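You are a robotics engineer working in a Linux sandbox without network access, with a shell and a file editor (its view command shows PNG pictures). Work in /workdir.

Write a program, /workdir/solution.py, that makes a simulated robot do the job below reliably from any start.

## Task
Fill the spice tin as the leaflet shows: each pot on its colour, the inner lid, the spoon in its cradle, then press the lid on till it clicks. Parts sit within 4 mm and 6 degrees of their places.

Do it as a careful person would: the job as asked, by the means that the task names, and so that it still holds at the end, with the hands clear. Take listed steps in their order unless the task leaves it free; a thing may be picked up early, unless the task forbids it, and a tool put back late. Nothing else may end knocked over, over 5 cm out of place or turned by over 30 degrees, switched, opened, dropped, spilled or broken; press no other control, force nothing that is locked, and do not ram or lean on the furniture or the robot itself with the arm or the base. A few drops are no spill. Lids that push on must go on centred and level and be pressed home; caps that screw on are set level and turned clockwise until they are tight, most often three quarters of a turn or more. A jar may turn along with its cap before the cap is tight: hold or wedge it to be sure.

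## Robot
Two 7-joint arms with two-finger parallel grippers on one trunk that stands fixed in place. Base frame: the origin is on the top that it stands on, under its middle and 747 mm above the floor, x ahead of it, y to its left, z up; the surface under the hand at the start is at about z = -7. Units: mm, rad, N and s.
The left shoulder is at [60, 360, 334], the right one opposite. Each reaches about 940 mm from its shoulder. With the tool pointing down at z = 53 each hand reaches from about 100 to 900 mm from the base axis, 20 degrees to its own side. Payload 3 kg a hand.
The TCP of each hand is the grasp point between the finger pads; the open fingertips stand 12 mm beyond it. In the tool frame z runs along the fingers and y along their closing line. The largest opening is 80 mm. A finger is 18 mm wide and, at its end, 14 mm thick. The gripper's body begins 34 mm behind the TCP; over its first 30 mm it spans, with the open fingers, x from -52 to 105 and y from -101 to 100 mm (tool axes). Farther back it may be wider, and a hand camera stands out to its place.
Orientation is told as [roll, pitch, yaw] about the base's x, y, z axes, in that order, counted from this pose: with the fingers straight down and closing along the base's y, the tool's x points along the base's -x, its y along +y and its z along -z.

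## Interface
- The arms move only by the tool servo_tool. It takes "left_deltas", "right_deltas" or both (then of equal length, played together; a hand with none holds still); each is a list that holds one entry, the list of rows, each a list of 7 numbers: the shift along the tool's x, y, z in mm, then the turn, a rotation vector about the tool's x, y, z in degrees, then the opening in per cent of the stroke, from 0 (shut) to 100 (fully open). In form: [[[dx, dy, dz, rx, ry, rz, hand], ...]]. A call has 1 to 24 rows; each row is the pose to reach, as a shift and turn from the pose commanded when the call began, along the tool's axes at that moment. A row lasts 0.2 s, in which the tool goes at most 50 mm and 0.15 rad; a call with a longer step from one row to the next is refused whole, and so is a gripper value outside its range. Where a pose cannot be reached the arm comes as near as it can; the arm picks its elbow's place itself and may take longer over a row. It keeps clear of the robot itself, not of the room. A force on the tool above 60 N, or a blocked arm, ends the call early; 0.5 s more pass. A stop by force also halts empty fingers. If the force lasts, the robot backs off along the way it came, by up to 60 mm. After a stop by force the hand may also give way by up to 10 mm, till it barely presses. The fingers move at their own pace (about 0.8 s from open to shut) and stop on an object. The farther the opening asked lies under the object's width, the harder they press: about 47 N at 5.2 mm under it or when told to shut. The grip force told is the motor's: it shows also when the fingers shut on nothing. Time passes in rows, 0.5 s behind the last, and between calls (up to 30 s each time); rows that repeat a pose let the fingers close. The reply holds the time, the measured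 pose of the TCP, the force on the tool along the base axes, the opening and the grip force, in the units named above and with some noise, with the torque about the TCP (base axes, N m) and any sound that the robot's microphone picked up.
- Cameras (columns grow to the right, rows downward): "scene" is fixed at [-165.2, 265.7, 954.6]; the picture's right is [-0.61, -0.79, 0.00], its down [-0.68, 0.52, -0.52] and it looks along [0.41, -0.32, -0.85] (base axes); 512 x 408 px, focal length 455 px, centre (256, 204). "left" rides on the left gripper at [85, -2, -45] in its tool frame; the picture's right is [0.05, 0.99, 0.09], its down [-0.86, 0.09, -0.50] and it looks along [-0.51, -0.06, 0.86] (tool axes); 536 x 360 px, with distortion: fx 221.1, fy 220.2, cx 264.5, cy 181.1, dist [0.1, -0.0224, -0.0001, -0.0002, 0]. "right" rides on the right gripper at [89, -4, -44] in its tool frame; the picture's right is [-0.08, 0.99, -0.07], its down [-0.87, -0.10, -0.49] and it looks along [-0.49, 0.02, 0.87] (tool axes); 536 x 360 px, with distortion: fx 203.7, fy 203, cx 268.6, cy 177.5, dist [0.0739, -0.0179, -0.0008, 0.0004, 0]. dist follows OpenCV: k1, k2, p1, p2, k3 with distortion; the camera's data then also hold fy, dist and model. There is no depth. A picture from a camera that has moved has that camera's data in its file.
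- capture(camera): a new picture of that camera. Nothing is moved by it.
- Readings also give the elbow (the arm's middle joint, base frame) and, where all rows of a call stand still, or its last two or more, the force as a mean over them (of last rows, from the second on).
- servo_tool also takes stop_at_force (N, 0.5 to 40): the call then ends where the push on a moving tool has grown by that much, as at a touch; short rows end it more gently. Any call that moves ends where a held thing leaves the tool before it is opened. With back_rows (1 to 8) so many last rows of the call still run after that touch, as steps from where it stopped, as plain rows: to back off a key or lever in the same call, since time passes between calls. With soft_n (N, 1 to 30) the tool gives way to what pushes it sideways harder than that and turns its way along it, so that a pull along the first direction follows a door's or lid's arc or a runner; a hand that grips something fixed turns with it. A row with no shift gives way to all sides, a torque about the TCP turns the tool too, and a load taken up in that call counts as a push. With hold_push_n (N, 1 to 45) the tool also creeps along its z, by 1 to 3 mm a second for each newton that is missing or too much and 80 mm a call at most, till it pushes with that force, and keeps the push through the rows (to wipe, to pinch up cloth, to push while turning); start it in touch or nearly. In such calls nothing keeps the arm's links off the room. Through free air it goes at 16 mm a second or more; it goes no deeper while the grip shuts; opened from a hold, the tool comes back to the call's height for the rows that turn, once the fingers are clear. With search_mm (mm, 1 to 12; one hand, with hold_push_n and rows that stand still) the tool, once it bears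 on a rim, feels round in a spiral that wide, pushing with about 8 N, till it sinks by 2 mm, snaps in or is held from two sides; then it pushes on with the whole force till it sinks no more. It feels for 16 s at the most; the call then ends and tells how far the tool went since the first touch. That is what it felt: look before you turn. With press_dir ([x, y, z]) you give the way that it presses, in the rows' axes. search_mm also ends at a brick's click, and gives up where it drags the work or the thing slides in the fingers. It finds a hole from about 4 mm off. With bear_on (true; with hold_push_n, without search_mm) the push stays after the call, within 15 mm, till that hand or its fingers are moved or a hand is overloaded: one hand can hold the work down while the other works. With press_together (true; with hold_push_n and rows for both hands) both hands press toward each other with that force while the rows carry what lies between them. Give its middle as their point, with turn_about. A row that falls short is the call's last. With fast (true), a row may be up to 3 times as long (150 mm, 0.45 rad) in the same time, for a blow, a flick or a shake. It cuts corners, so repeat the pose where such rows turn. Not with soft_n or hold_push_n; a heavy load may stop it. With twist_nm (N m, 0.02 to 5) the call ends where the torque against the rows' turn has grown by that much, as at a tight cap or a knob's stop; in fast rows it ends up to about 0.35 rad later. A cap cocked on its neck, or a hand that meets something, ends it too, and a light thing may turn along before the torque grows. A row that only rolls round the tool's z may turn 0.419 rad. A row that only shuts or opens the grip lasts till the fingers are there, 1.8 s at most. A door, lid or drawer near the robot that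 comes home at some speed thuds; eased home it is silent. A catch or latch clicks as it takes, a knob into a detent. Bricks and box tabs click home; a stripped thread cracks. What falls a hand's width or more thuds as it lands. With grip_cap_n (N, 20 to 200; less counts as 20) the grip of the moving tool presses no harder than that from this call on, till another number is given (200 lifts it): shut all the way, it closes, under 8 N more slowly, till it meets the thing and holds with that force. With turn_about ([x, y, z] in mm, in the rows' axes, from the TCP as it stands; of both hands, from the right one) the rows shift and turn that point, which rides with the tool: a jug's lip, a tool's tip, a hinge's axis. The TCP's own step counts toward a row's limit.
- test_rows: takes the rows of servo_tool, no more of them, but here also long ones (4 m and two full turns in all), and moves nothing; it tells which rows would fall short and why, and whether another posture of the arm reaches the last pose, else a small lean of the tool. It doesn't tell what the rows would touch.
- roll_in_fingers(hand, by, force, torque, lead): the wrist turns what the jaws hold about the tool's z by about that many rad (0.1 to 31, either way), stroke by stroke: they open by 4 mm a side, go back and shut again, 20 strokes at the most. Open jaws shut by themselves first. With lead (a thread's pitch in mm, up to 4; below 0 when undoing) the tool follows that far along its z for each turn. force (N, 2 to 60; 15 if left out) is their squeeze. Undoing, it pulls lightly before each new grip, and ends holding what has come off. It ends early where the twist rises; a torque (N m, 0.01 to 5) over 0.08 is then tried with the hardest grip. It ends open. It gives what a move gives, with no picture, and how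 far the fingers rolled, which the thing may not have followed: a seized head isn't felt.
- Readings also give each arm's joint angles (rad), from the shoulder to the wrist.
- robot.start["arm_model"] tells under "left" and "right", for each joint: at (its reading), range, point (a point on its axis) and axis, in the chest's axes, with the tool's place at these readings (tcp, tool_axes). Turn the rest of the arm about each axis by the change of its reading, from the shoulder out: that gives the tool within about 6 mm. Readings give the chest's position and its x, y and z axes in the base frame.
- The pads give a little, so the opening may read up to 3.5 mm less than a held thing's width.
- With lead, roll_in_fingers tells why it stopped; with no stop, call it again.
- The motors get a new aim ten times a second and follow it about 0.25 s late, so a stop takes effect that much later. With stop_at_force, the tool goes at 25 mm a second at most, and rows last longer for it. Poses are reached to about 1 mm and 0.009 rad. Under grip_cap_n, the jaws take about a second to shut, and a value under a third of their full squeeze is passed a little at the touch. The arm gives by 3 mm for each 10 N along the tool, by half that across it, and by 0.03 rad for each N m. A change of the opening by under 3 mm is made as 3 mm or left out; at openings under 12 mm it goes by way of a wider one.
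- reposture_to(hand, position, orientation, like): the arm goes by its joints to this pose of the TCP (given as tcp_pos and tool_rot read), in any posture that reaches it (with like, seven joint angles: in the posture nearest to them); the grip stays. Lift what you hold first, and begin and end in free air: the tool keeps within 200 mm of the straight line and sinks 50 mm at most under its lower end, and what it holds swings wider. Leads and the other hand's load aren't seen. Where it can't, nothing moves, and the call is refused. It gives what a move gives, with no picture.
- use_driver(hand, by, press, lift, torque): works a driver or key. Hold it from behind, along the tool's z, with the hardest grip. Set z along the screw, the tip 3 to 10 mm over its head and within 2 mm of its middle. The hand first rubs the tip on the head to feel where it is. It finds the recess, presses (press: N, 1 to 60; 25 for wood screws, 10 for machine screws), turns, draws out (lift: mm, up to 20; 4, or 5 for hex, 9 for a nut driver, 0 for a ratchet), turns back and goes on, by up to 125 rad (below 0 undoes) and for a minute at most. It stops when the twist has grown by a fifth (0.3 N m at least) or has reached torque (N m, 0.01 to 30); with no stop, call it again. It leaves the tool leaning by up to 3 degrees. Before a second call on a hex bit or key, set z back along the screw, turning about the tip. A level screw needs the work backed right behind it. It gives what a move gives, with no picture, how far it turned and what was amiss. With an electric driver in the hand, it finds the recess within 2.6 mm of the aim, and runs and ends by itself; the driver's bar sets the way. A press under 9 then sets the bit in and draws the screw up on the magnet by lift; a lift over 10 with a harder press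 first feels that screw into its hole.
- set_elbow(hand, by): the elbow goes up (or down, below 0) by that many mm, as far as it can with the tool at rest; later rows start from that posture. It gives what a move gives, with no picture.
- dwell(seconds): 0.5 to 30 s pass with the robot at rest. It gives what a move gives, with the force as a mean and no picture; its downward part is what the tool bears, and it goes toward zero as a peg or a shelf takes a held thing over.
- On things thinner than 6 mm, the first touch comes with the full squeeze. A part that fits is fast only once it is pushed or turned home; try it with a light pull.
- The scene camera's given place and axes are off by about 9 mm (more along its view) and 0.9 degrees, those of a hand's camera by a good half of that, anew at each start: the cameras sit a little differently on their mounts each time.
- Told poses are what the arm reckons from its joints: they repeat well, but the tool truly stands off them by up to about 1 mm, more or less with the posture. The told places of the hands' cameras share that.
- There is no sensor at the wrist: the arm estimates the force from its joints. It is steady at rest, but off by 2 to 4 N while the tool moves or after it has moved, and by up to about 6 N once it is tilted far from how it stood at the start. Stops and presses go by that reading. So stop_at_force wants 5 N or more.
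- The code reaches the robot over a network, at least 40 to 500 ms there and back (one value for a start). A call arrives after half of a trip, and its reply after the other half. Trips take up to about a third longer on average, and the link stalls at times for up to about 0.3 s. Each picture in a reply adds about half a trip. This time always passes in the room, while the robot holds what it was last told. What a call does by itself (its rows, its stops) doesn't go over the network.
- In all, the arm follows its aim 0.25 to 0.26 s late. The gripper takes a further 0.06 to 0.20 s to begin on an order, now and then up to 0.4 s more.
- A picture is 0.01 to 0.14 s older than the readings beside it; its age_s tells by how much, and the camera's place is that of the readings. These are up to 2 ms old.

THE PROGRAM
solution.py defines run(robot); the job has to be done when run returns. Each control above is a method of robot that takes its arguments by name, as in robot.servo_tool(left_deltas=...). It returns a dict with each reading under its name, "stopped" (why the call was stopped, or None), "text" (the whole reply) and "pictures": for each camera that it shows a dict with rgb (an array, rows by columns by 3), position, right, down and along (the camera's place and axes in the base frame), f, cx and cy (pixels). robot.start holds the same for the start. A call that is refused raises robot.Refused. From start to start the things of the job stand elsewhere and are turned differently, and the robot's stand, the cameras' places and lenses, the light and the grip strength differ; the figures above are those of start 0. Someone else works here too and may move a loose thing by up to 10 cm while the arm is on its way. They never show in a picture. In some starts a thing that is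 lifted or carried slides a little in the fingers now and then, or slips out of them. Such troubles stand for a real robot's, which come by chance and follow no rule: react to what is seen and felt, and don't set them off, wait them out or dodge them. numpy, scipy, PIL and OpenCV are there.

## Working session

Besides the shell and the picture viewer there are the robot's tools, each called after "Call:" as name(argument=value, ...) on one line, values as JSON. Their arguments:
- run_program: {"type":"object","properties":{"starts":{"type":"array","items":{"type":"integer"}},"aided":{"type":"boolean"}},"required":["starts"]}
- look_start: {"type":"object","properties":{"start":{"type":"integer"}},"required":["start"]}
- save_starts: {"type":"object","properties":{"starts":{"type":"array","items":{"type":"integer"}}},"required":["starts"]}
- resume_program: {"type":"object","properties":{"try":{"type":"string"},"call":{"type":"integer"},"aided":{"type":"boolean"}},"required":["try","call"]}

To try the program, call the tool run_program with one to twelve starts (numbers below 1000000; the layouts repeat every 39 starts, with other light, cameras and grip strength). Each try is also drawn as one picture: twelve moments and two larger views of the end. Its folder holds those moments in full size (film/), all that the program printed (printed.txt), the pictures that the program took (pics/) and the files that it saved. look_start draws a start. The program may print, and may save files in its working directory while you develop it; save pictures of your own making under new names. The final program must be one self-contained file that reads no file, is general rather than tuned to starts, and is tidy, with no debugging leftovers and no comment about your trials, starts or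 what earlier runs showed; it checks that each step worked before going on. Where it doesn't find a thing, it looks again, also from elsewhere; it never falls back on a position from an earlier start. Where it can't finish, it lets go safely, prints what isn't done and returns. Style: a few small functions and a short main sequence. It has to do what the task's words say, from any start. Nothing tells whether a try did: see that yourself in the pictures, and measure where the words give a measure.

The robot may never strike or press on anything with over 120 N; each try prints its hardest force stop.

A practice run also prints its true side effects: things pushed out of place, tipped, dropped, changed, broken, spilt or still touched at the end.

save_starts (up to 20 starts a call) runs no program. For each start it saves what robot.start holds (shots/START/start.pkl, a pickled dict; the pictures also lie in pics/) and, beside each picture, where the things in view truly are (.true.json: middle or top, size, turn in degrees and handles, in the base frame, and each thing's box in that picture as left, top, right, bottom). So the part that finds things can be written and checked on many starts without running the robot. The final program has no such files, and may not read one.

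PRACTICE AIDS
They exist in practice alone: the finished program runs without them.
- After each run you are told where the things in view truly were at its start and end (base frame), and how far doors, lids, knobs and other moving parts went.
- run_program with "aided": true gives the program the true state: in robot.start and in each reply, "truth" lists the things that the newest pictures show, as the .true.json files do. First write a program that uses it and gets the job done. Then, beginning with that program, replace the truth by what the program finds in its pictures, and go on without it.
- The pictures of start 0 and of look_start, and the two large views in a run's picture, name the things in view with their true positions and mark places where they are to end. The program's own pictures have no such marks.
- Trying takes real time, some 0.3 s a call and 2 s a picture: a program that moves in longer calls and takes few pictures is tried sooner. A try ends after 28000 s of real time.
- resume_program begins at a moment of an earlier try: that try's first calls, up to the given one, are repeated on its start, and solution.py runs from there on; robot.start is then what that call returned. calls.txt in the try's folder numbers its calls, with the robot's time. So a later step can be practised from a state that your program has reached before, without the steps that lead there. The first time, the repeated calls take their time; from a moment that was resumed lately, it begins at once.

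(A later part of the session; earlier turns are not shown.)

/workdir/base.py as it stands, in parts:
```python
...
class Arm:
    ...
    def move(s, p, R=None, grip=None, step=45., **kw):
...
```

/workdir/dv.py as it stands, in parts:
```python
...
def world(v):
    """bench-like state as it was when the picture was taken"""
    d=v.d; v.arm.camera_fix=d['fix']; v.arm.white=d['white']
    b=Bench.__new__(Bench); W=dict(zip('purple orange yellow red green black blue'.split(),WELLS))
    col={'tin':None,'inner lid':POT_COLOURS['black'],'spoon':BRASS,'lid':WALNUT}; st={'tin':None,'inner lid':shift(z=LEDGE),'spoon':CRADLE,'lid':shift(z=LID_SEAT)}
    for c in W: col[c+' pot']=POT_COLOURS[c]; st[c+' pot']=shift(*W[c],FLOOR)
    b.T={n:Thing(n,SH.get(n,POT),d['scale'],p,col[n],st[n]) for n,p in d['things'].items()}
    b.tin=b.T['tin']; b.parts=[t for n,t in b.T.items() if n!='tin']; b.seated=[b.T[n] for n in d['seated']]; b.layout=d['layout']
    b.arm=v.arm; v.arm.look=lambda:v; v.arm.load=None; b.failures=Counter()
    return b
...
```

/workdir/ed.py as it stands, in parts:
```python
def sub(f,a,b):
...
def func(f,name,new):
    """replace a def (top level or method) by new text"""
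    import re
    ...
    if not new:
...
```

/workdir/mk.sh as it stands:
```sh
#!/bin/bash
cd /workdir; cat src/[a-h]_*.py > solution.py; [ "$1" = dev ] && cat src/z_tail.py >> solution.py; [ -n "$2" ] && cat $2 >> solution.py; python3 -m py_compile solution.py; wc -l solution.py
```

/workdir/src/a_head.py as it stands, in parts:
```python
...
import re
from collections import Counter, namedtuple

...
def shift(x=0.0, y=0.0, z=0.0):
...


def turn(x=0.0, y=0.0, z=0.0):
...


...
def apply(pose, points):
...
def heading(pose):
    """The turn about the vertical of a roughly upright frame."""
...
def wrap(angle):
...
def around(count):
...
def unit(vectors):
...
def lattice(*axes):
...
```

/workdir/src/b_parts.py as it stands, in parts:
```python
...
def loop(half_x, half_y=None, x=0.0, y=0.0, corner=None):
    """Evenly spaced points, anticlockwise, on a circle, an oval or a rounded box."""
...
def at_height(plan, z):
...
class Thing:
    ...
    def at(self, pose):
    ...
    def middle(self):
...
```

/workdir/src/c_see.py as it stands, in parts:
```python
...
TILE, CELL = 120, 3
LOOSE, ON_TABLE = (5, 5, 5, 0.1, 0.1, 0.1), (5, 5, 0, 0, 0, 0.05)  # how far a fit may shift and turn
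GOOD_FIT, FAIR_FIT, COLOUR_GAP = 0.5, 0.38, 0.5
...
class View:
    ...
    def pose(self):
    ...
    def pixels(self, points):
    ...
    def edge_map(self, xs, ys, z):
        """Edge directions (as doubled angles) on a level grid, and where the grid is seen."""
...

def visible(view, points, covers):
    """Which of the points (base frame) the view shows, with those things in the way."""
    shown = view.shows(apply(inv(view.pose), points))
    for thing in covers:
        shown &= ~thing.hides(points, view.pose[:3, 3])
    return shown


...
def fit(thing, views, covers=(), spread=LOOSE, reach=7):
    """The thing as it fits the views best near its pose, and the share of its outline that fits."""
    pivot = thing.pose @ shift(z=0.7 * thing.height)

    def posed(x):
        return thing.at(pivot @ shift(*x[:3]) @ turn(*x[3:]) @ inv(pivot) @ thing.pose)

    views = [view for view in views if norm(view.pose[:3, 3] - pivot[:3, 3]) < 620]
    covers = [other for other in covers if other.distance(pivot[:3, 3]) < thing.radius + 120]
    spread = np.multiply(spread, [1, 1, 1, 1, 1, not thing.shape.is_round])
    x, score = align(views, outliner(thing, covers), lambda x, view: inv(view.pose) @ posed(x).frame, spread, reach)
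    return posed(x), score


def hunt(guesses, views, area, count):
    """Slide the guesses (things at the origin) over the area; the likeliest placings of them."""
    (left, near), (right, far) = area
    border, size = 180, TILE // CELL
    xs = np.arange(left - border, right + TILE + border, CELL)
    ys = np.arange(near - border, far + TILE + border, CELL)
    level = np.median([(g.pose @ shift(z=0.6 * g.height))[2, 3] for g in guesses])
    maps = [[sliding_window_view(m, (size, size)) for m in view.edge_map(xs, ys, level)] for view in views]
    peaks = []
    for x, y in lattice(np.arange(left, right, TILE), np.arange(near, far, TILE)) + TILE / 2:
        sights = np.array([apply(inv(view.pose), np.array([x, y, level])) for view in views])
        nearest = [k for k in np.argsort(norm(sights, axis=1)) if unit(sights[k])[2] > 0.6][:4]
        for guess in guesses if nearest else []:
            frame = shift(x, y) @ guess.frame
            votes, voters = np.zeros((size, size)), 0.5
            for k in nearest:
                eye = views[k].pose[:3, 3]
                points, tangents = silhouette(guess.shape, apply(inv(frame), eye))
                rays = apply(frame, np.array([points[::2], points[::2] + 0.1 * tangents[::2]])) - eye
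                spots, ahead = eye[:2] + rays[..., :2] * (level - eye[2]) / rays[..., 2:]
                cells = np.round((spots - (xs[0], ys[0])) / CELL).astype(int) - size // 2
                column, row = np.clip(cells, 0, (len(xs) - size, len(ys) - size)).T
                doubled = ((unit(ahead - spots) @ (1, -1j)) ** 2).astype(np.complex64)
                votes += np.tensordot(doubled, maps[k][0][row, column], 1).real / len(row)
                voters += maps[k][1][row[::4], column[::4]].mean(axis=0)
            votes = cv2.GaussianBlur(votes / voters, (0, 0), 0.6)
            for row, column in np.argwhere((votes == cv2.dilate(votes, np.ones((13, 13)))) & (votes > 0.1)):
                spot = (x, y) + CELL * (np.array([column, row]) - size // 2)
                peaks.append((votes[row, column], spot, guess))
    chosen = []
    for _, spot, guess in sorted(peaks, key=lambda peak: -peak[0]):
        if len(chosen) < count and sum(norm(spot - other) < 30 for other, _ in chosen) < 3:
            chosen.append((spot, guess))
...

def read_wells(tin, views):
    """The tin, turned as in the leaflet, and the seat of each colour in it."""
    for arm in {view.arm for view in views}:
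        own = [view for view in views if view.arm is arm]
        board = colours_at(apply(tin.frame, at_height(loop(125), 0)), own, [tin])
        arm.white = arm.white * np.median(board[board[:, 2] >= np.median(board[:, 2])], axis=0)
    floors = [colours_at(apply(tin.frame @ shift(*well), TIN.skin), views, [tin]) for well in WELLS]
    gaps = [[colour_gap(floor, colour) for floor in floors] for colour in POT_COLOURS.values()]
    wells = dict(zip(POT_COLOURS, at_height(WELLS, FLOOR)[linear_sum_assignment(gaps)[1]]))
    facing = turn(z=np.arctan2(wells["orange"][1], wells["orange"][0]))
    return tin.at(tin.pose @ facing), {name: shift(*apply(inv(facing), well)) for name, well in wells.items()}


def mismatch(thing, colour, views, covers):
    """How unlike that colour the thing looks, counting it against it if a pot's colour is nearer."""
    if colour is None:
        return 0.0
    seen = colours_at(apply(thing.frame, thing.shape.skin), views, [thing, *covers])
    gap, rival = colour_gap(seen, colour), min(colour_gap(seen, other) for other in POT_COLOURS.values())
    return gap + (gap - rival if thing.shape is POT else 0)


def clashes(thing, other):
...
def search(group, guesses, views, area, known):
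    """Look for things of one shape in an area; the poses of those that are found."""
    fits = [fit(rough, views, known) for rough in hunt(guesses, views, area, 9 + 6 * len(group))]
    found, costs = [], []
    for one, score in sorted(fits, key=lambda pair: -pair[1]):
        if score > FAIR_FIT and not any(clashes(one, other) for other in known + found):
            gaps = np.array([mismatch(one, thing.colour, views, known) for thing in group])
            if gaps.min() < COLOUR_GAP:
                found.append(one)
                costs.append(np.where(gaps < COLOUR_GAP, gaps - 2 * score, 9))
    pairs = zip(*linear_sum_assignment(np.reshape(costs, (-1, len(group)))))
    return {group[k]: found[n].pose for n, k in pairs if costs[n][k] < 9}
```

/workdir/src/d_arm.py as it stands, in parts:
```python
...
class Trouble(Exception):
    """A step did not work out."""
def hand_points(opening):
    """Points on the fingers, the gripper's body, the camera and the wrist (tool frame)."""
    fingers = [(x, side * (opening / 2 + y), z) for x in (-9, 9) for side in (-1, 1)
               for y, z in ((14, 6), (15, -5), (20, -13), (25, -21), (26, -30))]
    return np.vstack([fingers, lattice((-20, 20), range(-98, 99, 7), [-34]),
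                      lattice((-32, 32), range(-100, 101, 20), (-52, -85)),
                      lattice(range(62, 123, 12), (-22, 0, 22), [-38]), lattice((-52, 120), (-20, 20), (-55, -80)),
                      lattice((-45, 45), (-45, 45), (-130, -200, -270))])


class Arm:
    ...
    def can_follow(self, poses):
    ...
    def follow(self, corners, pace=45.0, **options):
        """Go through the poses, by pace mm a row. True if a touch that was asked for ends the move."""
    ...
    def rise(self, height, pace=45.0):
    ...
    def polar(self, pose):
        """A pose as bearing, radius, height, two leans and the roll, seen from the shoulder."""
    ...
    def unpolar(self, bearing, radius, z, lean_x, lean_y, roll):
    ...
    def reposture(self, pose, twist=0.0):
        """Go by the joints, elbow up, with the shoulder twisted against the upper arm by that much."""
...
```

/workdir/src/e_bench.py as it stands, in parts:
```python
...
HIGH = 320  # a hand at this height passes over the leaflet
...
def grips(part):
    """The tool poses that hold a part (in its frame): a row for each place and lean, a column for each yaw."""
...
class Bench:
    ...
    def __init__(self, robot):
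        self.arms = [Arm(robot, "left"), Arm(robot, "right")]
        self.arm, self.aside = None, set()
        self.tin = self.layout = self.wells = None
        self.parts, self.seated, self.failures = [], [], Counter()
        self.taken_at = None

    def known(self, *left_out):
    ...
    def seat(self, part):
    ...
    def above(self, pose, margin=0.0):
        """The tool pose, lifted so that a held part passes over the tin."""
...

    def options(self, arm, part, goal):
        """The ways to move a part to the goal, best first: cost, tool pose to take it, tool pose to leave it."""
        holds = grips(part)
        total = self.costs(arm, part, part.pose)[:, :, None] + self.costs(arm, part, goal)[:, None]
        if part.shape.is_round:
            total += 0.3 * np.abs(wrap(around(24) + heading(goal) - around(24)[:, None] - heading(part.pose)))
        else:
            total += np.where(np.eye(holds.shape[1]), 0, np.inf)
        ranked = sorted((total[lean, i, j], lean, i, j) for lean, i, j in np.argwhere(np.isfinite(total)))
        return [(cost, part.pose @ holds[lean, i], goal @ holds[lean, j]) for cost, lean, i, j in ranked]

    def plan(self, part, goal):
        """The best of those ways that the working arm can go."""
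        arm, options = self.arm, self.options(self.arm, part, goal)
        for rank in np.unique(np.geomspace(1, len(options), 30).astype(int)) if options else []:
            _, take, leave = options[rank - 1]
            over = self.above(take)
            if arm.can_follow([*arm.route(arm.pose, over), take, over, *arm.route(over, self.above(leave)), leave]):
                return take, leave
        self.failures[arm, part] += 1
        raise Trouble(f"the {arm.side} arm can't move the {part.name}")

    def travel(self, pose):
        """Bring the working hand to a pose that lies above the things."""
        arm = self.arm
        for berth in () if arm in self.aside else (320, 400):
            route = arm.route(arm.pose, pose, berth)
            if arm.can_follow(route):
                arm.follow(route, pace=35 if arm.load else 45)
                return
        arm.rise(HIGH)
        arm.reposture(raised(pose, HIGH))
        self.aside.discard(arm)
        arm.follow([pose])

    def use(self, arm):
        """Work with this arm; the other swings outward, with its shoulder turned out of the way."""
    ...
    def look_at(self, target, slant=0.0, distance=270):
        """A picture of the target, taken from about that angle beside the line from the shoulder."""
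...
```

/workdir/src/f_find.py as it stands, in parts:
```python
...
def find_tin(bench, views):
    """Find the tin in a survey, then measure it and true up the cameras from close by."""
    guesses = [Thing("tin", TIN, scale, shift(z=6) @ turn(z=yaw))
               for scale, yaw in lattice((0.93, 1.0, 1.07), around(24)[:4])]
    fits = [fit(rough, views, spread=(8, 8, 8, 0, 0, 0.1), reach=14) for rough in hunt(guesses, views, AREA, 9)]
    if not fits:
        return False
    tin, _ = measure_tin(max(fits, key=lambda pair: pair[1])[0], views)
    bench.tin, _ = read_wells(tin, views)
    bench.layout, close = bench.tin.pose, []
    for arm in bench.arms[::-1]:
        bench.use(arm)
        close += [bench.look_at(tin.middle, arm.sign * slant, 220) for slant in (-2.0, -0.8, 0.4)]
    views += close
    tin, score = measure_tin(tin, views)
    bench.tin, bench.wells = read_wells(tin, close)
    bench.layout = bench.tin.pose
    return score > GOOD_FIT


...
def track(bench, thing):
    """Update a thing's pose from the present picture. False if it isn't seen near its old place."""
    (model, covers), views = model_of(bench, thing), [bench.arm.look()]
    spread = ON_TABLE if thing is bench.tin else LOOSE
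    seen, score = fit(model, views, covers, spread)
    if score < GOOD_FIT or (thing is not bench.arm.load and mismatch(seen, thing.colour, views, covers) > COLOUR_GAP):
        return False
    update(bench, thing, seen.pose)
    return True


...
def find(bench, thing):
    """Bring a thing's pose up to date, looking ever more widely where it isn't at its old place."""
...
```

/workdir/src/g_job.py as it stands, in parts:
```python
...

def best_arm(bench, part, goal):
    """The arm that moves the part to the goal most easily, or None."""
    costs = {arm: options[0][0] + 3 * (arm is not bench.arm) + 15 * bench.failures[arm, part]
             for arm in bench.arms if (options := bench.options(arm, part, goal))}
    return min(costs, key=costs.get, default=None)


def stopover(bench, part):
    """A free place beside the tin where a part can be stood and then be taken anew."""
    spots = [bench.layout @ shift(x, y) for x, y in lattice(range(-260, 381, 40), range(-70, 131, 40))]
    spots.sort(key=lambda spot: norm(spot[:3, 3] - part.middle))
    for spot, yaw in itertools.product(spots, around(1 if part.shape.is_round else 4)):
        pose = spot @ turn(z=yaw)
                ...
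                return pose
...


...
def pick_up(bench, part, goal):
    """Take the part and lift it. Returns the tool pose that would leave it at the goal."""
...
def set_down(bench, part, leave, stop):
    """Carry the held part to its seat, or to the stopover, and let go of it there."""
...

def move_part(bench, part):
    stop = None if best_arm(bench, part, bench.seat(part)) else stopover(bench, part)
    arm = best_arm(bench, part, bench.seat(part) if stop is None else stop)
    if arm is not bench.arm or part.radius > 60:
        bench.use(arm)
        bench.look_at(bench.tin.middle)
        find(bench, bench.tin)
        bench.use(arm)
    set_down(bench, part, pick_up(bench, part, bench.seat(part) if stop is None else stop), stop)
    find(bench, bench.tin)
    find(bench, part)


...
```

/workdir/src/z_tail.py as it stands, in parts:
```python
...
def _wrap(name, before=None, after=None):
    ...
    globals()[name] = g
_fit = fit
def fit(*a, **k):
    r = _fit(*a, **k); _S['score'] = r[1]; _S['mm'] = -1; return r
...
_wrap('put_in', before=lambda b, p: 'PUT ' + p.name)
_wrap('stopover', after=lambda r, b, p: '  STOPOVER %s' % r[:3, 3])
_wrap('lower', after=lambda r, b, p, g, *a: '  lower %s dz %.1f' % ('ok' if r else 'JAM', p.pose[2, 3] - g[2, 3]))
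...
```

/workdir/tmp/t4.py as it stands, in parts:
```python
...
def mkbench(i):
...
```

View /workdir/tmp/a.png

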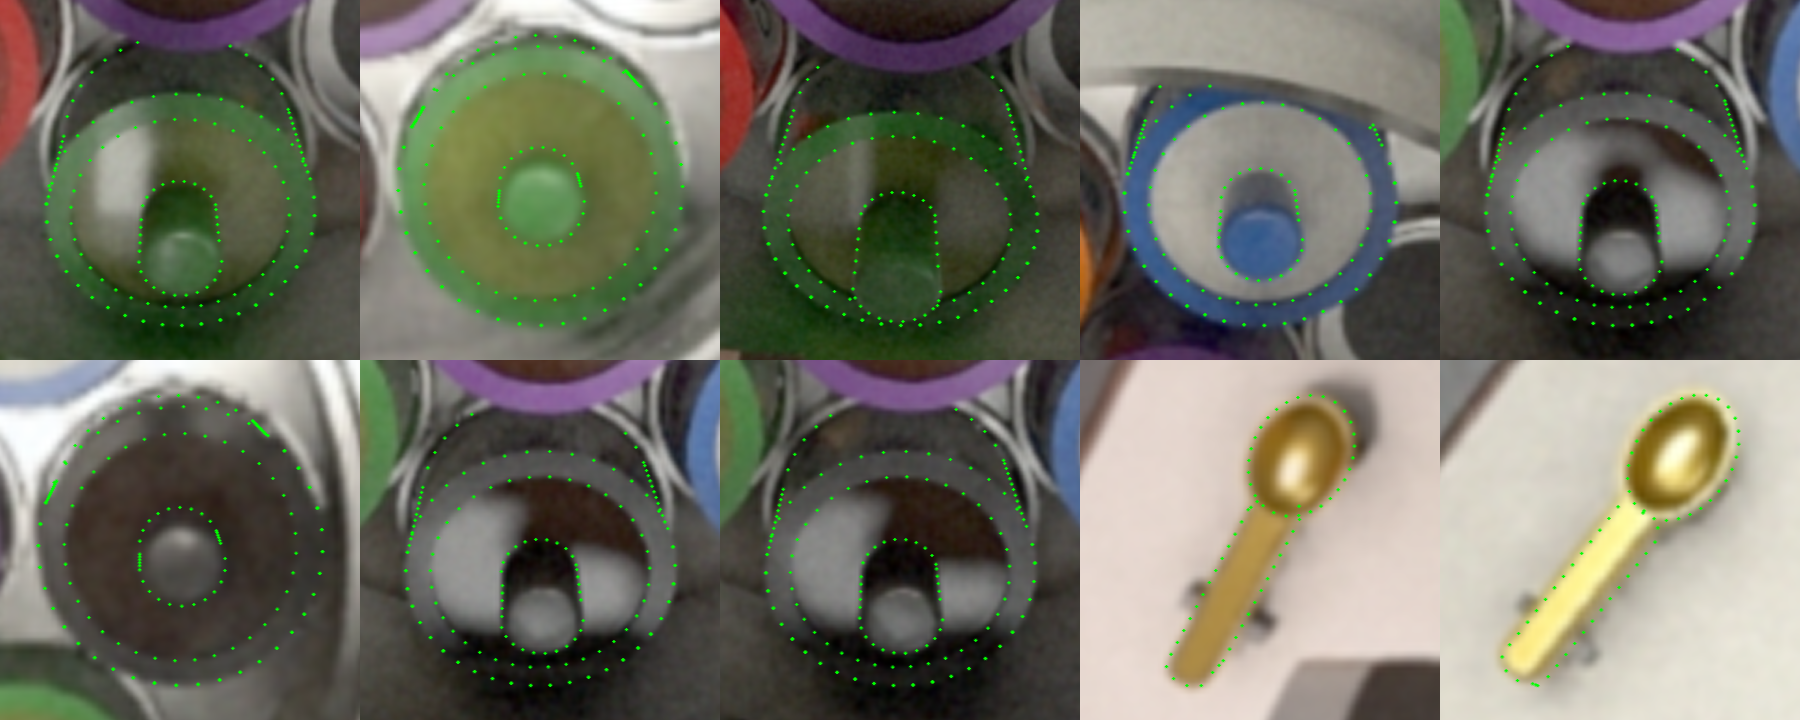

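```bash
cd /workdir && python3 - <<'E'
from ed import *
sub('c_see','''def hunt(''','''def refit(thing, views, covers, spread=LOOSE):
    """The best of a level, a close and a wide fit, with a preference in that order."""
    level = thing.at(shift(*thing.middle) @ turn(z=heading(thing.pose)) @ shift(z=-thing.height / 2))
    fits = [fit(level, views, covers, np.minimum(spread, LEVEL), 3), fit(thing, views, covers, spread, 3),
            fit(thing, views, covers, spread, 9)]
    return fits[np.argmax([score + bonus for (_, score), bonus in zip(fits, (0.1, 0.03, 0))])]


def hunt(''')
sub('c_see','LOOSE, ON_TABLE = (5, 5, 5, 0.1, 0.1, 0.1), (5, 5, 0, 0, 0, 0.05)  # how far a fit may shift and turn','# How far a fit is expected to shift and turn a thing.\nLOOSE, LEVEL, ON_TABLE = (5, 5, 5, 0.1, 0.1, 0.1), (3, 3, 0.3, 0, 0, 0.05), (5, 5, 0, 0, 0, 0.05)')
sub('c_see','''    for one, score in sorted(fits, key=lambda pair: -pair[1]):
        if score > FAIR_FIT and not any(clashes(one, other) for other in known + found):
            gaps = np.array([mismatch(one, thing.colour, views, known) for thing in group])
            if gaps.min() < COLOUR_GAP:
''','''    for one, score in sorted(fits, key=lambda pair: -pair[1]):
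        if score > 0.6 * FAIR_FIT and not any(clashes(one, other) for other in known + found):
            one, score = refit(one, views, known)
            gaps = np.array([mismatch(one, thing.colour, views, known) for thing in group])
            if score > FAIR_FIT and gaps.min() < COLOUR_GAP:
''')
sub('c_see','''    views = [view for view in views if norm(view.pose[:3, 3] - pivot[:3, 3]) < 620]
''','''    views = facing(views, thing.middle, 5)
''')
sub('c_see','''def visible(''','''def facing(views, point, count):
    """The nearest few of the views that have the point in their field."""
    sights = {view: apply(inv(view.pose), point) for view in views}
    inside = [view for view, sight in sights.items()
              if unit(sight)[2] > 0.5 and np.all(np.abs(view.pixels(sight) - view.centre) < 1.15 * view.centre)]
    return sorted(inside, key=lambda view: norm(sights[view]))[:count]


def visible(''')
sub('c_see','''    maps = [[sliding_window_view(m, (size, size)) for m in view.edge_map(xs, ys, level)] for view in views]
''','''    maps = {view: [sliding_window_view(m, (size, size)) for m in view.edge_map(xs, ys, level)] for view in views}
''')
sub('c_see','''        sights = np.array([apply(inv(view.pose), np.array([x, y, level])) for view in views])
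        nearest = [k for k in np.argsort(norm(sights, axis=1)) if unit(sights[k])[2] > 0.6][:4]
''','''        nearest = facing(views, np.array([x, y, level]), 4)
''')
sub('c_see','''            for k in nearest:
                eye = views[k].pose[:3, 3]
''','''            for view in nearest:
                eye, (edges, seen) = view.pose[:3, 3], maps[view]
''')
sub('c_see','maps[k][0][row','edges[row')
sub('c_see','maps[k][1][row','seen[row')
sub('c_see','''thing.shape.skin), views, [thing, *covers])''','''thing.shape.skin), facing(views, thing.middle, 4), [thing, *covers])''')
sub('c_see','''    facing = turn(z=np.arctan2(wells["orange"][1], wells["orange"][0]))
    return tin.at(tin.pose @ facing), {name: shift(*apply(inv(facing), well))''','''    yaw = turn(z=np.arctan2(wells["orange"][1], wells["orange"][0]))
    return tin.at(tin.pose @ yaw), {name: shift(*apply(inv(yaw), well))''')
sub('f_find','read_wells(tin, close)','read_wells(tin, views)')
sub('d_arm','lattice((-45, 45), (-45, 45), (-130, -200, -270))])','*(at_height(loop(46)[::6], z) for z in (-115, -150, -200, -260))])')
E
cat > tmp/t8.py <<'E'
import sys; sys.path.insert(0,'/workdir/tmp')
from t4 import *
for i in range(39):
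    b=mkbench(i)
    if not b or 'spoon' not in [p.name for p in b.parts]: continue
    b.arm=b.arms[1]
    for p in b.parts:
        if p.name=='spoon': break
        p.pose=b.seat(p)
    out=[]
    for a in b.arms:
        o=b.options(a,p,b.seat(p))
        out.append(a.side[0]+' '+' '.join('%d:x%d/%d'%(c,(inv(p.frame)@tk)[0,3].round(),round(np.degrees(np.arcsin(lv[2,0])))) for c,tk,lv in o[:3]))
    print(i,p.middle[:2].round(),round(np.degrees(heading(p.pose))),' | '.join(out))
E
python3 tmp/t8.py
```

```text
0 [ 260. -284.] -88 l 7:x0/20 8:x17/10 9:x33/0 | r 18:x0/38 21:x17/38 23:x17/45
1 [ 216. -268.] -90 l 20:x-27/10 | r 19:x0/38 19:x0/45 22:x17/45
2 [ 225. -260.] -87 l 14:x-27/0 15:x-27/-10 19:x-27/20 | r 17:x0/38 19:x0/45 21:x17/45
4 [ 210. -290.] -95 l  | r 41:x0/45
5 [245. -29.] -95 l 7:x0/20 8:x17/10 9:x0/10 | r 6:x0/0 6:x0/10 7:x0/-10
6 [ 261. -233.] -92 l 8:x0/20 8:x0/10 9:x17/10 | r 12:x0/30 13:x-27/20 13:x-27/30
8 [ 298. -210.] 81 l  | r 
9 [ 250. -229.] -90 l 8:x0/20 8:x0/10 8:x17/10 | r 12:x0/30 13:x0/38 13:x-27/20
11 [ 224. -286.] -93 l  | r 19:x0/38 20:x0/45 25:x17/45
12 [ 256. -236.] -89 l 6:x0/20 8:x17/10 8:x17/20 | r 10:x0/30 12:x0/38 13:x0/20
13 [ 237. -285.] -91 l  | r 17:x0/45 17:x0/38 22:x-27/30
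15 [227. 121.] -88 l 18:x17/45 18:x17/38 19:x0/45 | r 6:x0/-10 6:x17/0 7:x17/-10
16 [ 255. -282.] 99 l 9:x0/0 9:x0/10 10:x0/-10 | r 29:x17/45 29:x0/45 32:x33/38
18 [ 243. -263.] -94 l 9:x0/10 10:x17/0 10:x-27/20 | r 14:x0/38 15:x0/30 16:x0/45
19 [ 255. -251.] -57 l 6:x0/0 6:x0/-10 6:x0/10 | r 29:x17/45 32:x33/45
20 [ 266. -254.] -83 l 7:x0/20 8:x17/10 8:x17/20 | r 14:x0/38 14:x0/30 17:x17/38
21 [ 217. -290.] -91 l  | r 22:x0/45
23 [ 200. -255.] -84 l 15:x-27/10 16:x-27/20 17:x-27/0 | r 21:x0/45 22:x0/38 25:x17/45
25 [ 244. -265.] -92 l 9:x0/10 11:x17/0 11:x17/-10 | r 17:x0/38 17:x-27/30 18:x0/45
27 [222. 221.] -91 l  | r 8:x0/-10 9:x0/-20 10:x17/-10
29 [249.  -7.] -90 l 7:x0/20 8:x17/20 8:x0/30 | r 5:x0/0 5:x0/10 6:x0/-10
30 [ 254. -262.] -88 l 7:x0/10 8:x0/0 8:x0/20 | r 15:x-27/30 15:x0/38 16:x0/45
31 [239.  56.] -86 l 13:x17/30 13:x0/30 14:x33/30 | r 6:x0/0 6:x0/10 6:x0/-10
33 [ 243. -251.] -119 l 7:x17/10 8:x17/0 8:x0/20 | r 10:x0/30 11:x0/38 12:x-27/20
34 [260. 143.] -92 l 17:x17/38 17:x17/45 17:x0/45 | r 5:x0/0 5:x0/-10 6:x0/-20
35 [217. 150.] 104 l  | r 15:x-27/10 16:x0/-10 18:x17/30
37 [ 230. -272.] -67 l 10:x0/10 10:x17/0 11:x0/0 | r 
38 [ 198. -281.] 85 l 12:x17/20 13:x33/10 14:x33/20 | r 
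```

```bash
cd /workdir && python3 - <<'E'
from ed import *
sub('f_find','''    spread = ON_TABLE if thing is bench.tin else LOOSE
    seen, score = fit(model, views, covers, spread)
''','''    seen, score = refit(model, views, covers, ON_TABLE if thing is bench.tin else LOOSE)
''')
func('g_job','best_arm','''
def easiest(bench, part, goal):
    """The least cost of moving the part to the goal, and the arm that has it."""
    costs = [min((cost for cost, _, _ in bench.options(arm, part, goal)), default=np.inf) + 4 * (arm is not bench.arm)
             for arm in bench.arms]
    return min(costs), bench.arms[np.argmin(costs)]
''')
func('g_job','stopover','''
def free_places(bench, part):
    """Poses beside the tin in which the part could be stood."""
    spots = [bench.layout @ shift(x, y) for x, y in lattice(range(-240, 321, 80), (-60, 20, 100))]
    return [spot @ turn(z=yaw) for spot in spots for yaw in around(1 if part.shape.is_round else 4)
            if all(norm((other.middle - spot[:3, 3])[:2]) > other.radius + part.radius + 15 for other in bench.known())]


def next_move(bench, part):
    """The arm to use, and a stopover if the part is best stood down and taken anew on its way."""
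    moves = [(*easiest(bench, part, bench.seat(part)), None)]
    for stop in free_places(bench, part) if moves[0][0] > 28 else []:
        (first, arm), (second, _) = easiest(bench, part, stop), easiest(bench, part.at(stop), bench.seat(part))
        moves.append((first + second + 5, arm, stop))
    cost, arm, stop = min(moves, key=lambda move: move[0])
    if cost == np.inf:
        raise Trouble(f"the {part.name} is out of reach")
    return arm, stop
''')
func('g_job','move_part','''
def move_part(bench, part):
    arm, stop = next_move(bench, part)
    if part.radius > 60:
        bench.use(arm)
        bench.look_at(bench.tin.middle)
        find(bench, bench.tin)
    bench.use(arm)
    set_down(bench, part, pick_up(bench, part, bench.seat(part) if stop is None else stop), stop)
    find(bench, part)
    find(bench, bench.tin)
''')
func('e_bench','options','''
    def options(self, arm, part, goal):
        """A choice of ways to move a part to the goal, best first: cost, tool poses to take and to leave it."""
        holds = grips(part)
        total = self.costs(arm, part, part.pose)[:, :, None] + self.costs(arm, part, goal)[:, None]
        if part.shape.is_round:
            total += 0.3 * np.abs(wrap(around(24) + heading(goal) - around(24)[:, None] - heading(part.pose)))
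        else:
            total += np.where(np.eye(holds.shape[1]), 0, np.inf)
        total += 20 * sum(arm is other and norm(part.middle - start) + norm(goal - end) < 20
                          for other, start, end in self.dead_ends)
        ranked = np.argsort(total, axis=None)[:np.isfinite(total).sum()]
        choice = ranked[np.unique(np.geomspace(1, len(ranked), 30).astype(int)) - 1] if len(ranked) else ranked
        return [(total[row, i, j], part.pose @ holds[row, i], goal @ holds[row, j])
                for row, i, j in zip(*np.unravel_index(choice, total.shape))]
''')
func('e_bench','plan','''
    def plan(self, part, goal):
        """The best of those ways that the working arm can go, if need be from another posture."""
        arm, options = self.arm, self.options(self.arm, part, goal)
        for afresh in ([True] if arm in self.aside else [False, True]) if options else []:
            if afresh:
                self.swing(options[0][1])
            for cost, take, leave in options:
                over = self.above(take)
                way = [*arm.route(arm.pose, over), take, over, *arm.route(over, self.above(leave)), leave]
                if (afresh or cost < options[0][0] + 6) and arm.can_follow(way):
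                    return take, leave
        self.dead_ends.append((arm, part.middle, goal))
        raise Trouble(f"the {arm.side} arm can't move the {part.name}")

    def swing(self, pose):
        """Bring the arm into its natural posture, high above a pose and not too near the shoulder."""
        arm = self.arm
        bearing, radius, *_, roll = arm.polar(pose)
        arm.rise(HIGH)
        arm.reposture(arm.unpolar(bearing, np.clip(radius, 380, 480), HIGH, 0, 0, roll))
        self.aside.discard(arm)
''')
func('e_bench','travel','''
    def travel(self, pose):
        """Bring the working hand to a pose that lies above the things."""
        arm = self.arm
        for afresh in [True] if arm in self.aside else [False, True]:
            if afresh:
                self.swing(pose)
            for route in (arm.route(arm.pose, pose, berth) for berth in (320, 400)):
                if arm.can_follow(route):
                    arm.follow(route, pace=35 if arm.load else 45)
                    return
        raise Trouble(f"the {arm.side} arm finds no way")
''')
sub('e_bench','self.parts, self.seated, self.failures = [], [], Counter()','self.parts, self.seated, self.dead_ends = [], [], []')
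sub('a_head','Counter, ','')
sub('z_tail',"_wrap('stopover', after=lambda r, b, p: '  STOPOVER %s' % r[:3, 3])","_wrap('next_move', after=lambda r, b, p: '  move %s' % r[0].side + ('' if r[1] is None else ' STOPOVER %s' % r[1][:3, 3]))")
sub('z_tail',"_fit = fit\ndef fit(","_fit = refit\ndef refit(")
E
sed -i 's/b.failures=Counter()/b.dead_ends=[]/' dv.py
cat > lg.py <<'E'
#!/usr/bin/env python3
"""compact summary of dev logs"""
import sys,re,glob,numpy as np
for d in sorted(sum((glob.glob(f'/workdir/runs/{a}*') for a in sys.argv[1:]),[])):
    print('==',d.split('/')[-1]); line=''; errs=[]; tests=0
    for l in open(d+'/log.txt'):
        w=l.split()
        if not w: continue
        if 'PUT' in l: print(line); line='%s %s:'%(w[0][:-2],w[2]); continue
        m=re.search(r'ERR \[([^]]*)\]',l); e=np.abs(np.array(m.group(1).split(),float)).max() if m else 0
        if ' test ' in l: tests+=1; continue
        if tests and w[1] not in('servo',): line+=' t%d'%tests; tests=0
        if 'measure' in l: line+=' %s/%s'%(w[2],w[3])
        elif w[0]=='found':
            if e>2.5 or 'MISSING' in l: line+=' ['+' '.join(w[1:])+']'
        elif ' track' in l:
            m=re.search(r'track( held)? #(\d+) (\w+) sc(\S+) mm(\S+) (\w+)',l); h,n,ok,sc,mm,nm=m.groups()
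            tl=re.search(r' tilt(\S+).*ttilt (\d+)',l); dt=abs(float(tl.group(1))-float(tl.group(2))) if tl else 0
            if ok=='LOST' and sc=='0.00': line+=' -'
            elif ok=='LOST' or e>2 or float(sc)<.55 or float(mm)>.42 or dt>3: line+=' {#%s %s%s %s sc%s mm%s e%.1f dt%.0f}'%(n,nm,h or '',ok,sc,mm,e,dt)
        elif 'SEEK' in l: line+=' <'+re.sub(r'\s+',' ',l.strip())+'>'
        elif ' move ' in l and 'TROUBLE' not in l: line+=' '+(w[2][0].upper() if 'STOP' not in l else ' '.join(w[2:-1]))
        elif ' lower' in l: line+=' %s%s'%('dz' if w[2]=='ok' else 'JAM',w[4])
        elif 'seated?' in l:
            v=np.array(re.search(r'\[([^]]*)\]',l).group(1).split(),float)
            if v[0]<30: line+=' %s%.1f/%.1f'%('=' if w[2]=='True' else 'NOT',*v)
        elif 'TROUBLE' in l or 'REFUSED' in l: line+=' !!'+' '.join(w)[:150]+'!!'
        elif len(w)>1 and w[1]=='repos': line+=' ~'
        elif 'heard' in l: line+=' ('+re.search(r'heard: [^|]*',l).group(0).strip()+')'
        elif 'END' in l: line+=' END '+w[0]+' cpu '+w[3][:4]
        elif len(w)>1 and w[1] not in('servo','FOUND'): line+='\n'+l.rstrip()
    print(line)
E
chmod +x lg.py; ./mk.sh dev
```

```text
1116 solution.py
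```

Call:
run_program(starts=[21,35,8], aided=true)

```text
start 21: the program ran to its end; ended at 566 s after 383 calls; force stops 0; side effects: none; picture: runs/011_start21/film.png
truly, at the start (base frame, mm): yellow spice pot middle [448.0, 299.0, 23.0], turned 166.0 degrees; red spice pot middle [170.0, 116.0, 35.0], turned -35.0 degrees; green spice pot middle [205.0, 227.0, 35.0], turned -98.0 degrees; black spice pot middle [366.0, 296.0, 23.0], turned 155.0 degrees; blue spice pot middle [453.0, 108.0, 35.0], turned 157.0 degrees; orange spice pot middle [412.0, 193.0, 35.0], turned -85.0 degrees; purple spice pot middle [330.0, 69.0, 35.0], turned -138.0 degrees; flat inner lid middle [402.0, -291.0, 17.0], turned -157.0 degrees; brass spice spoon middle [217.0, -290.0, 19.0], turned -91.0 degrees; spice tin lid middle [240.0, -582.0, 27.0], turned -139.0 degrees; leaflet middle [613.0, -109.0, 129.0], turned -88.0 degrees; white prep board middle [327.0, -168.0, 5.0], turned -91.0 degrees; steel spice tin middle [299.0, -92.0, 46.0], turned -91.0 degrees
truly, at the end (base frame, mm): flat inner lid middle [299.0, -89.0, 79.0], turned -93.0 degrees; brass spice spoon middle [250.0, -86.0, 79.0], turned -93.0 degrees; spice tin lid middle [238.0, -583.0, 27.0], turned -139.0 degrees; steel spice tin middle [298.0, -89.0, 46.0], turned -91.0 degrees; white prep board middle [324.0, -165.0, 5.0], turned -91.0 degrees; green t-shirt middle [386.0, -834.0, -2.0], its own corners (two of the hem, then the upper outer ends) [[234.0, -1037.0, -2.0], [535.0, -1040.0, -1.0], [617.0, -735.0, -1.0], [157.0, -731.0, -1.0]], the middle of its top edge [387.0, -654.0, -2.0], 100% lying open; leaflet middle [613.0, -109.0, 129.0], turned -88.0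 degrees
Stopped: the spoon is not in place (the fingers missed the spoon). Not put in: spoon, lid.

start 35: the program ran to its end; ended at 33 s after 23 calls; force stops 3, the hardest at 444 N; side effects: none; picture: runs/011_start35/film.png
truly, at the start (base frame, mm): yellow spice pot middle [429.0, 369.0, 34.0], turned -5.0 degrees; red spice pot middle [136.0, 506.0, 29.0], turned 70.0 degrees; green spice pot middle [329.0, 748.0, 23.0], turned 133.0 degrees; black spice pot middle [293.0, 612.0, 34.0], turned -57.0 degrees; blue spice pot middle [175.0, 651.0, 34.0], turned 174.0 degrees; orange spice pot middle [358.0, 543.0, 34.0], turned -36.0 degrees; purple spice pot middle [439.0, 630.0, 34.0], turned -146.0 degrees; flat inner lid middle [398.0, 135.0, 18.0], turned -168.0 degrees; brass spice spoon middle [217.0, 150.0, 19.0], turned 104.0 degrees; spice tin lid middle [211.0, -100.0, 27.0], turned 109.0 degrees; steel spice tin middle [295.0, 349.0, 44.0], turned -89.0 degrees; leaflet middle [609.0, 294.0, 130.0], turned -87.0 degrees; white prep board middle [325.0, 274.0, 7.0], turned -89.0 degrees
truly, at the end (base frame, mm): yellow spice pot middle [429.0, 369.0, 34.0], turned -5.0 degrees; red spice pot middle [136.0, 506.0, 29.0], turned 70.0 degrees; green spice pot middle [329.0, 748.0, 23.0], turned 133.0 degrees; black spice pot middle [293.0, 612.0, 34.0], turned -57.0 degrees; blue spice pot middle [175.0, 651.0, 34.0], turned 174.0 degrees; orange spice pot middle [358.0, 543.0, 34.0], turned -36.0 degrees; purple spice pot middle [439.0, 630.0, 34.0], turned -146.0 degrees; flat inner lid middle [398.0, 135.0, 18.0], turned -168.0 degrees; brass spice spoon middle [217.0, 150.0, 19.0], turned 104.0 degrees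; spice tin lid middle [211.0, -100.0, 27.0], turned 109.0 degrees; green t-shirt middle [403.0, -390.0, 0.0], its own corners (two of the hem, then the upper outer ends) [[256.0, -597.0, -1.0], [557.0, -591.0, 0.0], [631.0, -284.0, 1.0], [171.0, -293.0, 1.0]], the middle of its top edge [399.0, -209.0, -1.0], 100% lying open
Stopped: the right arm stopped: stopped in row 4 (right hand): the force on the tool passed its limit at 62 N (the readings are from after the stop); the commanded pose is now the measured one. Not put in: everything.

start 8: the program ran to its end; ended at 655 s after 364 calls; force stops 0; side effects: none; picture: runs/011_start8/film.png
truly, at the start (base frame, mm): yellow spice pot middle [347.0, 386.0, 26.0], turned 133.0 degrees; red spice pot middle [202.0, 188.0, 38.0], turned 103.0 degrees; green spice pot middle [231.0, 304.0, 38.0], turned 108.0 degrees; black spice pot middle [465.0, 164.0, 38.0], turned 169.0 degrees; blue spice pot middle [385.0, 221.0, 38.0], turned 85.0 degrees; orange spice pot middle [493.0, 44.0, 38.0], turned -21.0 degrees; purple spice pot middle [311.0, 165.0, 38.0], turned 44.0 degrees; flat inner lid middle [467.0, -196.0, 20.0], turned 61.0 degrees; brass spice spoon middle [298.0, -210.0, 19.0], turned 81.0 degrees; spice tin lid middle [335.0, -388.0, 33.0], turned -128.0 degrees; leaflet middle [660.0, -63.0, 132.0], turned -86.0 degrees; steel spice tin middle [338.0, -8.0, 49.0], turned -85.0 degrees; white prep board middle [373.0, -84.0, 8.0], turned -85.0 degrees
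truly, at the end (base frame, mm): black spice pot middle [280.0, 20.0, 42.0], turned 174.0 degrees; orange spice pot middle [344.0, -73.0, 42.0], turned 29.0 degrees; purple spice pot middle [338.0, -9.0, 42.0], turned 49.0 degrees; flat inner lid middle [338.0, -8.0, 82.0], turned -84.0 degrees; brass spice spoon middle [422.0, 241.0, 15.0], turned -175.0 degrees; spice tin lid middle [335.0, -388.0, 33.0], turned -128.0 degrees; steel spice tin middle [339.0, -8.0, 49.0], turned -85.0 degrees; white prep board middle [373.0, -83.0, 8.0], turned -85.0 degrees; leaflet middle [660.0, -63.0, 132.0], turned -86.0 degrees; wooden tasting tray middle [490.0, 928.0, 9.0], turned -87.0 degrees
Stopped: the spoon is not in place (the fingers met something at the spoon). Not put in: spoon, lid.
```

```bash
cd /workdir && ls && ./lg.py 011 | head -120; ls runs/011_start35
```

```text
__pycache__
base.py
dev.py
dv.py
ed.py
kin.py
lg.py
lg.sh
mk.sh
pics
runs
shots
solution.py
src
start0
tab.py
tmp
== 011_start21
 ~ ~ ~ s1.024/sc0.87 ~ ~ s1.023/sc0.90 [spoon c[ 216.2 -293.4 15. ] yaw-91.0 tilt7.3 ERR [-0.8 -3.4 -4. ] dyaw -0.0 ttilt 0] [lid c[ 239.3 -583. 24.1] yaw0.0 tilt3.2 ERR [-0.7 -1. -2.9] ttilt 5 (31.5s)]
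78 purple: L dz0.1 =0.2/0.0
131 red: L dz-0.3 =1.0/0.0
159 yellow: L {#25 yellow LOST sc0.11 mm-1.00 e73.7 dt0} !!169.3 TROUBLE the way to the yellow pot has changed!! {#26 yellow LOST sc0.07 mm-1.00 e73.7 dt0} {#27 yellow LOST sc0.04 mm-1.00 e73.7 dt0} <180.6 SEEK #29 True yellow pot c[386.1 372.3 23.9] yaw0.0 tilt0.0 ERR [ 0.1 -0.7 0.9] ttilt 0 (1.1s)> - L dz-0.1 =0.9/0.0
216 orange: L dz-0.0 =0.6/0.0
245 green: R ~ ~ dz-0.1 {#42 green ok sc0.63 mm0.50 e0.5 dt0} =0.8/0.0
285 blue: R dz0.9 =1.3/0.0
312 black: R dz0.2 =0.6/0.0
342 inner: R dz-0.0 =0.4/1.7
373 spoon: left STOPOVER [401.6 146.8 7.7] ~ ~ t2 !!387.8 TROUBLE the left arm can't move the spoon!! - t2 ~ {#57 spoon ok sc0.64 mm0.04 e4.0 dt0} - left STOPOVER [321.6 147.5 7.7] t3 ~ t3 !!408.6 TROUBLE the left arm can't move the spoon!! - {#60 spoon ok sc0.65 mm0.05 e4.0 dt0} - R ~ ~ {#62 spoon ok sc0.72 mm0.24 e5.2 dt6} t1 ~ t2 !!435.1 TROUBLE the right arm can't move the spoon!! {#63 spoon ok sc0.75 mm0.09 e5.2 dt0} left STOPOVER [241.6 148.3 7.7] ~ ~ t2 !!449.6 TROUBLE the left arm can't move the spoon!! - t2 ~ {#65 spoon ok sc0.64 mm0.07 e5.2 dt0} - left STOPOVER [ 317.1 -332.5 7.7] t2 ~ {#67 spoon ok sc0.78 mm0.25 e7.8 dt2} {#68 spoon ok sc0.78 mm0.16 e2.5 dt1} dz-0.7 {#70 spoon ok sc0.72 mm0.27 e5.0 dt0} - L {#72 spoon ok sc0.75 mm0.23 e11.9 dt5} {#73 spoon ok sc0.64 mm0.16 e4.2 dt7} !!518.7 TROUBLE the fingers met something at the spoon!! {#74 spoon ok sc0.75 mm0.22 e12.3 dt4} - L {#76 spoon ok sc0.68 mm0.24 e12.4 dt0} {#77 spoon ok sc0.75 mm0.15 e1.1 dt4} {#78 tin ok sc0.51 mm0.00 e0.7 dt0} {#78 spoon held ok sc0.60 mm-1.00 e2.3 dt1} dz2.3 {#79 spoon ok sc0.72 mm0.08 e2.6 dt2} NOT3.6/1.8 NOT3.6/1.8 L {#80 spoon ok sc0.70 mm0.08 e2.5 dt0} {#81 spoon ok sc0.68 mm0.08 e2.3 dt0} !!563.6 TROUBLE the fingers missed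 the spoon!! !!566.4 TROUBLE the spoon is not in place (the fingers missed the spoon)!! END 566.4 cpu 59.5
== 011_start35
 r/[ ~ r/[ r/[ the/right END 32.6 cpu 0.42
== 011_start8
 ~ ~ ~ s1.029/sc0.88 ~ ~ s1.029/sc0.91
99 purple: L dz-0.0 =1.1/0.0
160 red: R ~ ~ dz0.2 =0.9/0.0
205 yellow: R dz1.4 =1.4/0.0
241 orange: R JAM6.7 dz0.3 =0.6/0.0
286 green: R dz0.3 =0.7/0.0
320 blue: R dz1.7 =1.7/0.0
354 black: R dz0.1 =1.0/0.0
389 inner: R t1 dz0.5 =0.5/0.6
436 spoon: right STOPOVER [417.2 239.4 10.5] t10 ~ {#50 spoon ok sc0.80 mm0.15 e6.4 dt2} {#51 spoon ok sc0.68 mm0.32 e3.1 dt6} !!463.3 TROUBLE the fingers met something at the spoon!! {#52 spoon ok sc0.75 mm0.12 e8.6 dt6} - right STOPOVER [417.2 239.4 10.5] {#54 spoon ok sc0.73 mm0.13 e8.6 dt5} {#55 spoon ok sc0.70 mm0.28 e2.5 dt0} {#56 spoon held ok sc0.66 mm-1.00 e5.2 dt5} dz-0.7 {#57 spoon ok sc0.73 mm0.14 e7.0 dt4} {#57 tin LOST sc0.25 mm-1.00 e0.6 dt0} R {#59 spoon ok sc0.83 mm0.21 e7.0 dt0} {#60 spoon ok sc0.70 mm0.27 e10.3 dt0} !!534.4 TROUBLE the fingers met something at the spoon!! {#61 spoon ok sc0.80 mm0.20 e6.9 dt0} - R {#63 spoon ok sc0.76 mm0.22 e6.9 dt0} {#64 spoon ok sc0.73 mm0.21 e10.4 dt0} !!558.5 TROUBLE the fingers met something at the spoon!! {#65 spoon ok sc0.82 mm0.18 e6.9 dt0} - R {#67 spoon ok sc0.82 mm0.21 e6.9 dt0} {#68 spoon ok sc0.74 mm0.24 e9.9 dt0} !!582.1 TROUBLE the fingers met something at the spoon!! {#69 spoon ok sc0.79 mm0.20 e6.9 dt0} - R {#71 spoon ok sc0.85 mm0.21 e6.9 dt0} {#72 spoon ok sc0.69 mm0.22 e10.0 dt0} !!606.0 TROUBLE the fingers met something at the spoon!! {#73 spoon ok sc0.82 mm0.19 e6.8 dt0} - R {#75 spoon ok sc0.81 mm0.19 e6.8 dt0} {#76 spoon ok sc0.77 mm0.22 e10.4 dt2} !!629.4 TROUBLE the fingers met something at the spoon!! {#77 spoon ok sc0.79 mm0.22 e7.6 dt0} - R {#79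 spoon ok sc0.77 mm0.22 e7.6 dt0} {#80 spoon ok sc0.77 mm0.23 e9.4 dt2} !!652.9 TROUBLE the fingers met something at the spoon!! !!655.1 TROUBLE the spoon is not in place (the fingers met something at the spoon)!! END 655.1 cpu 51.9
calls.txt
film
film.png
log.txt
pics
printed.txt
shots.pkl
solution.py
```

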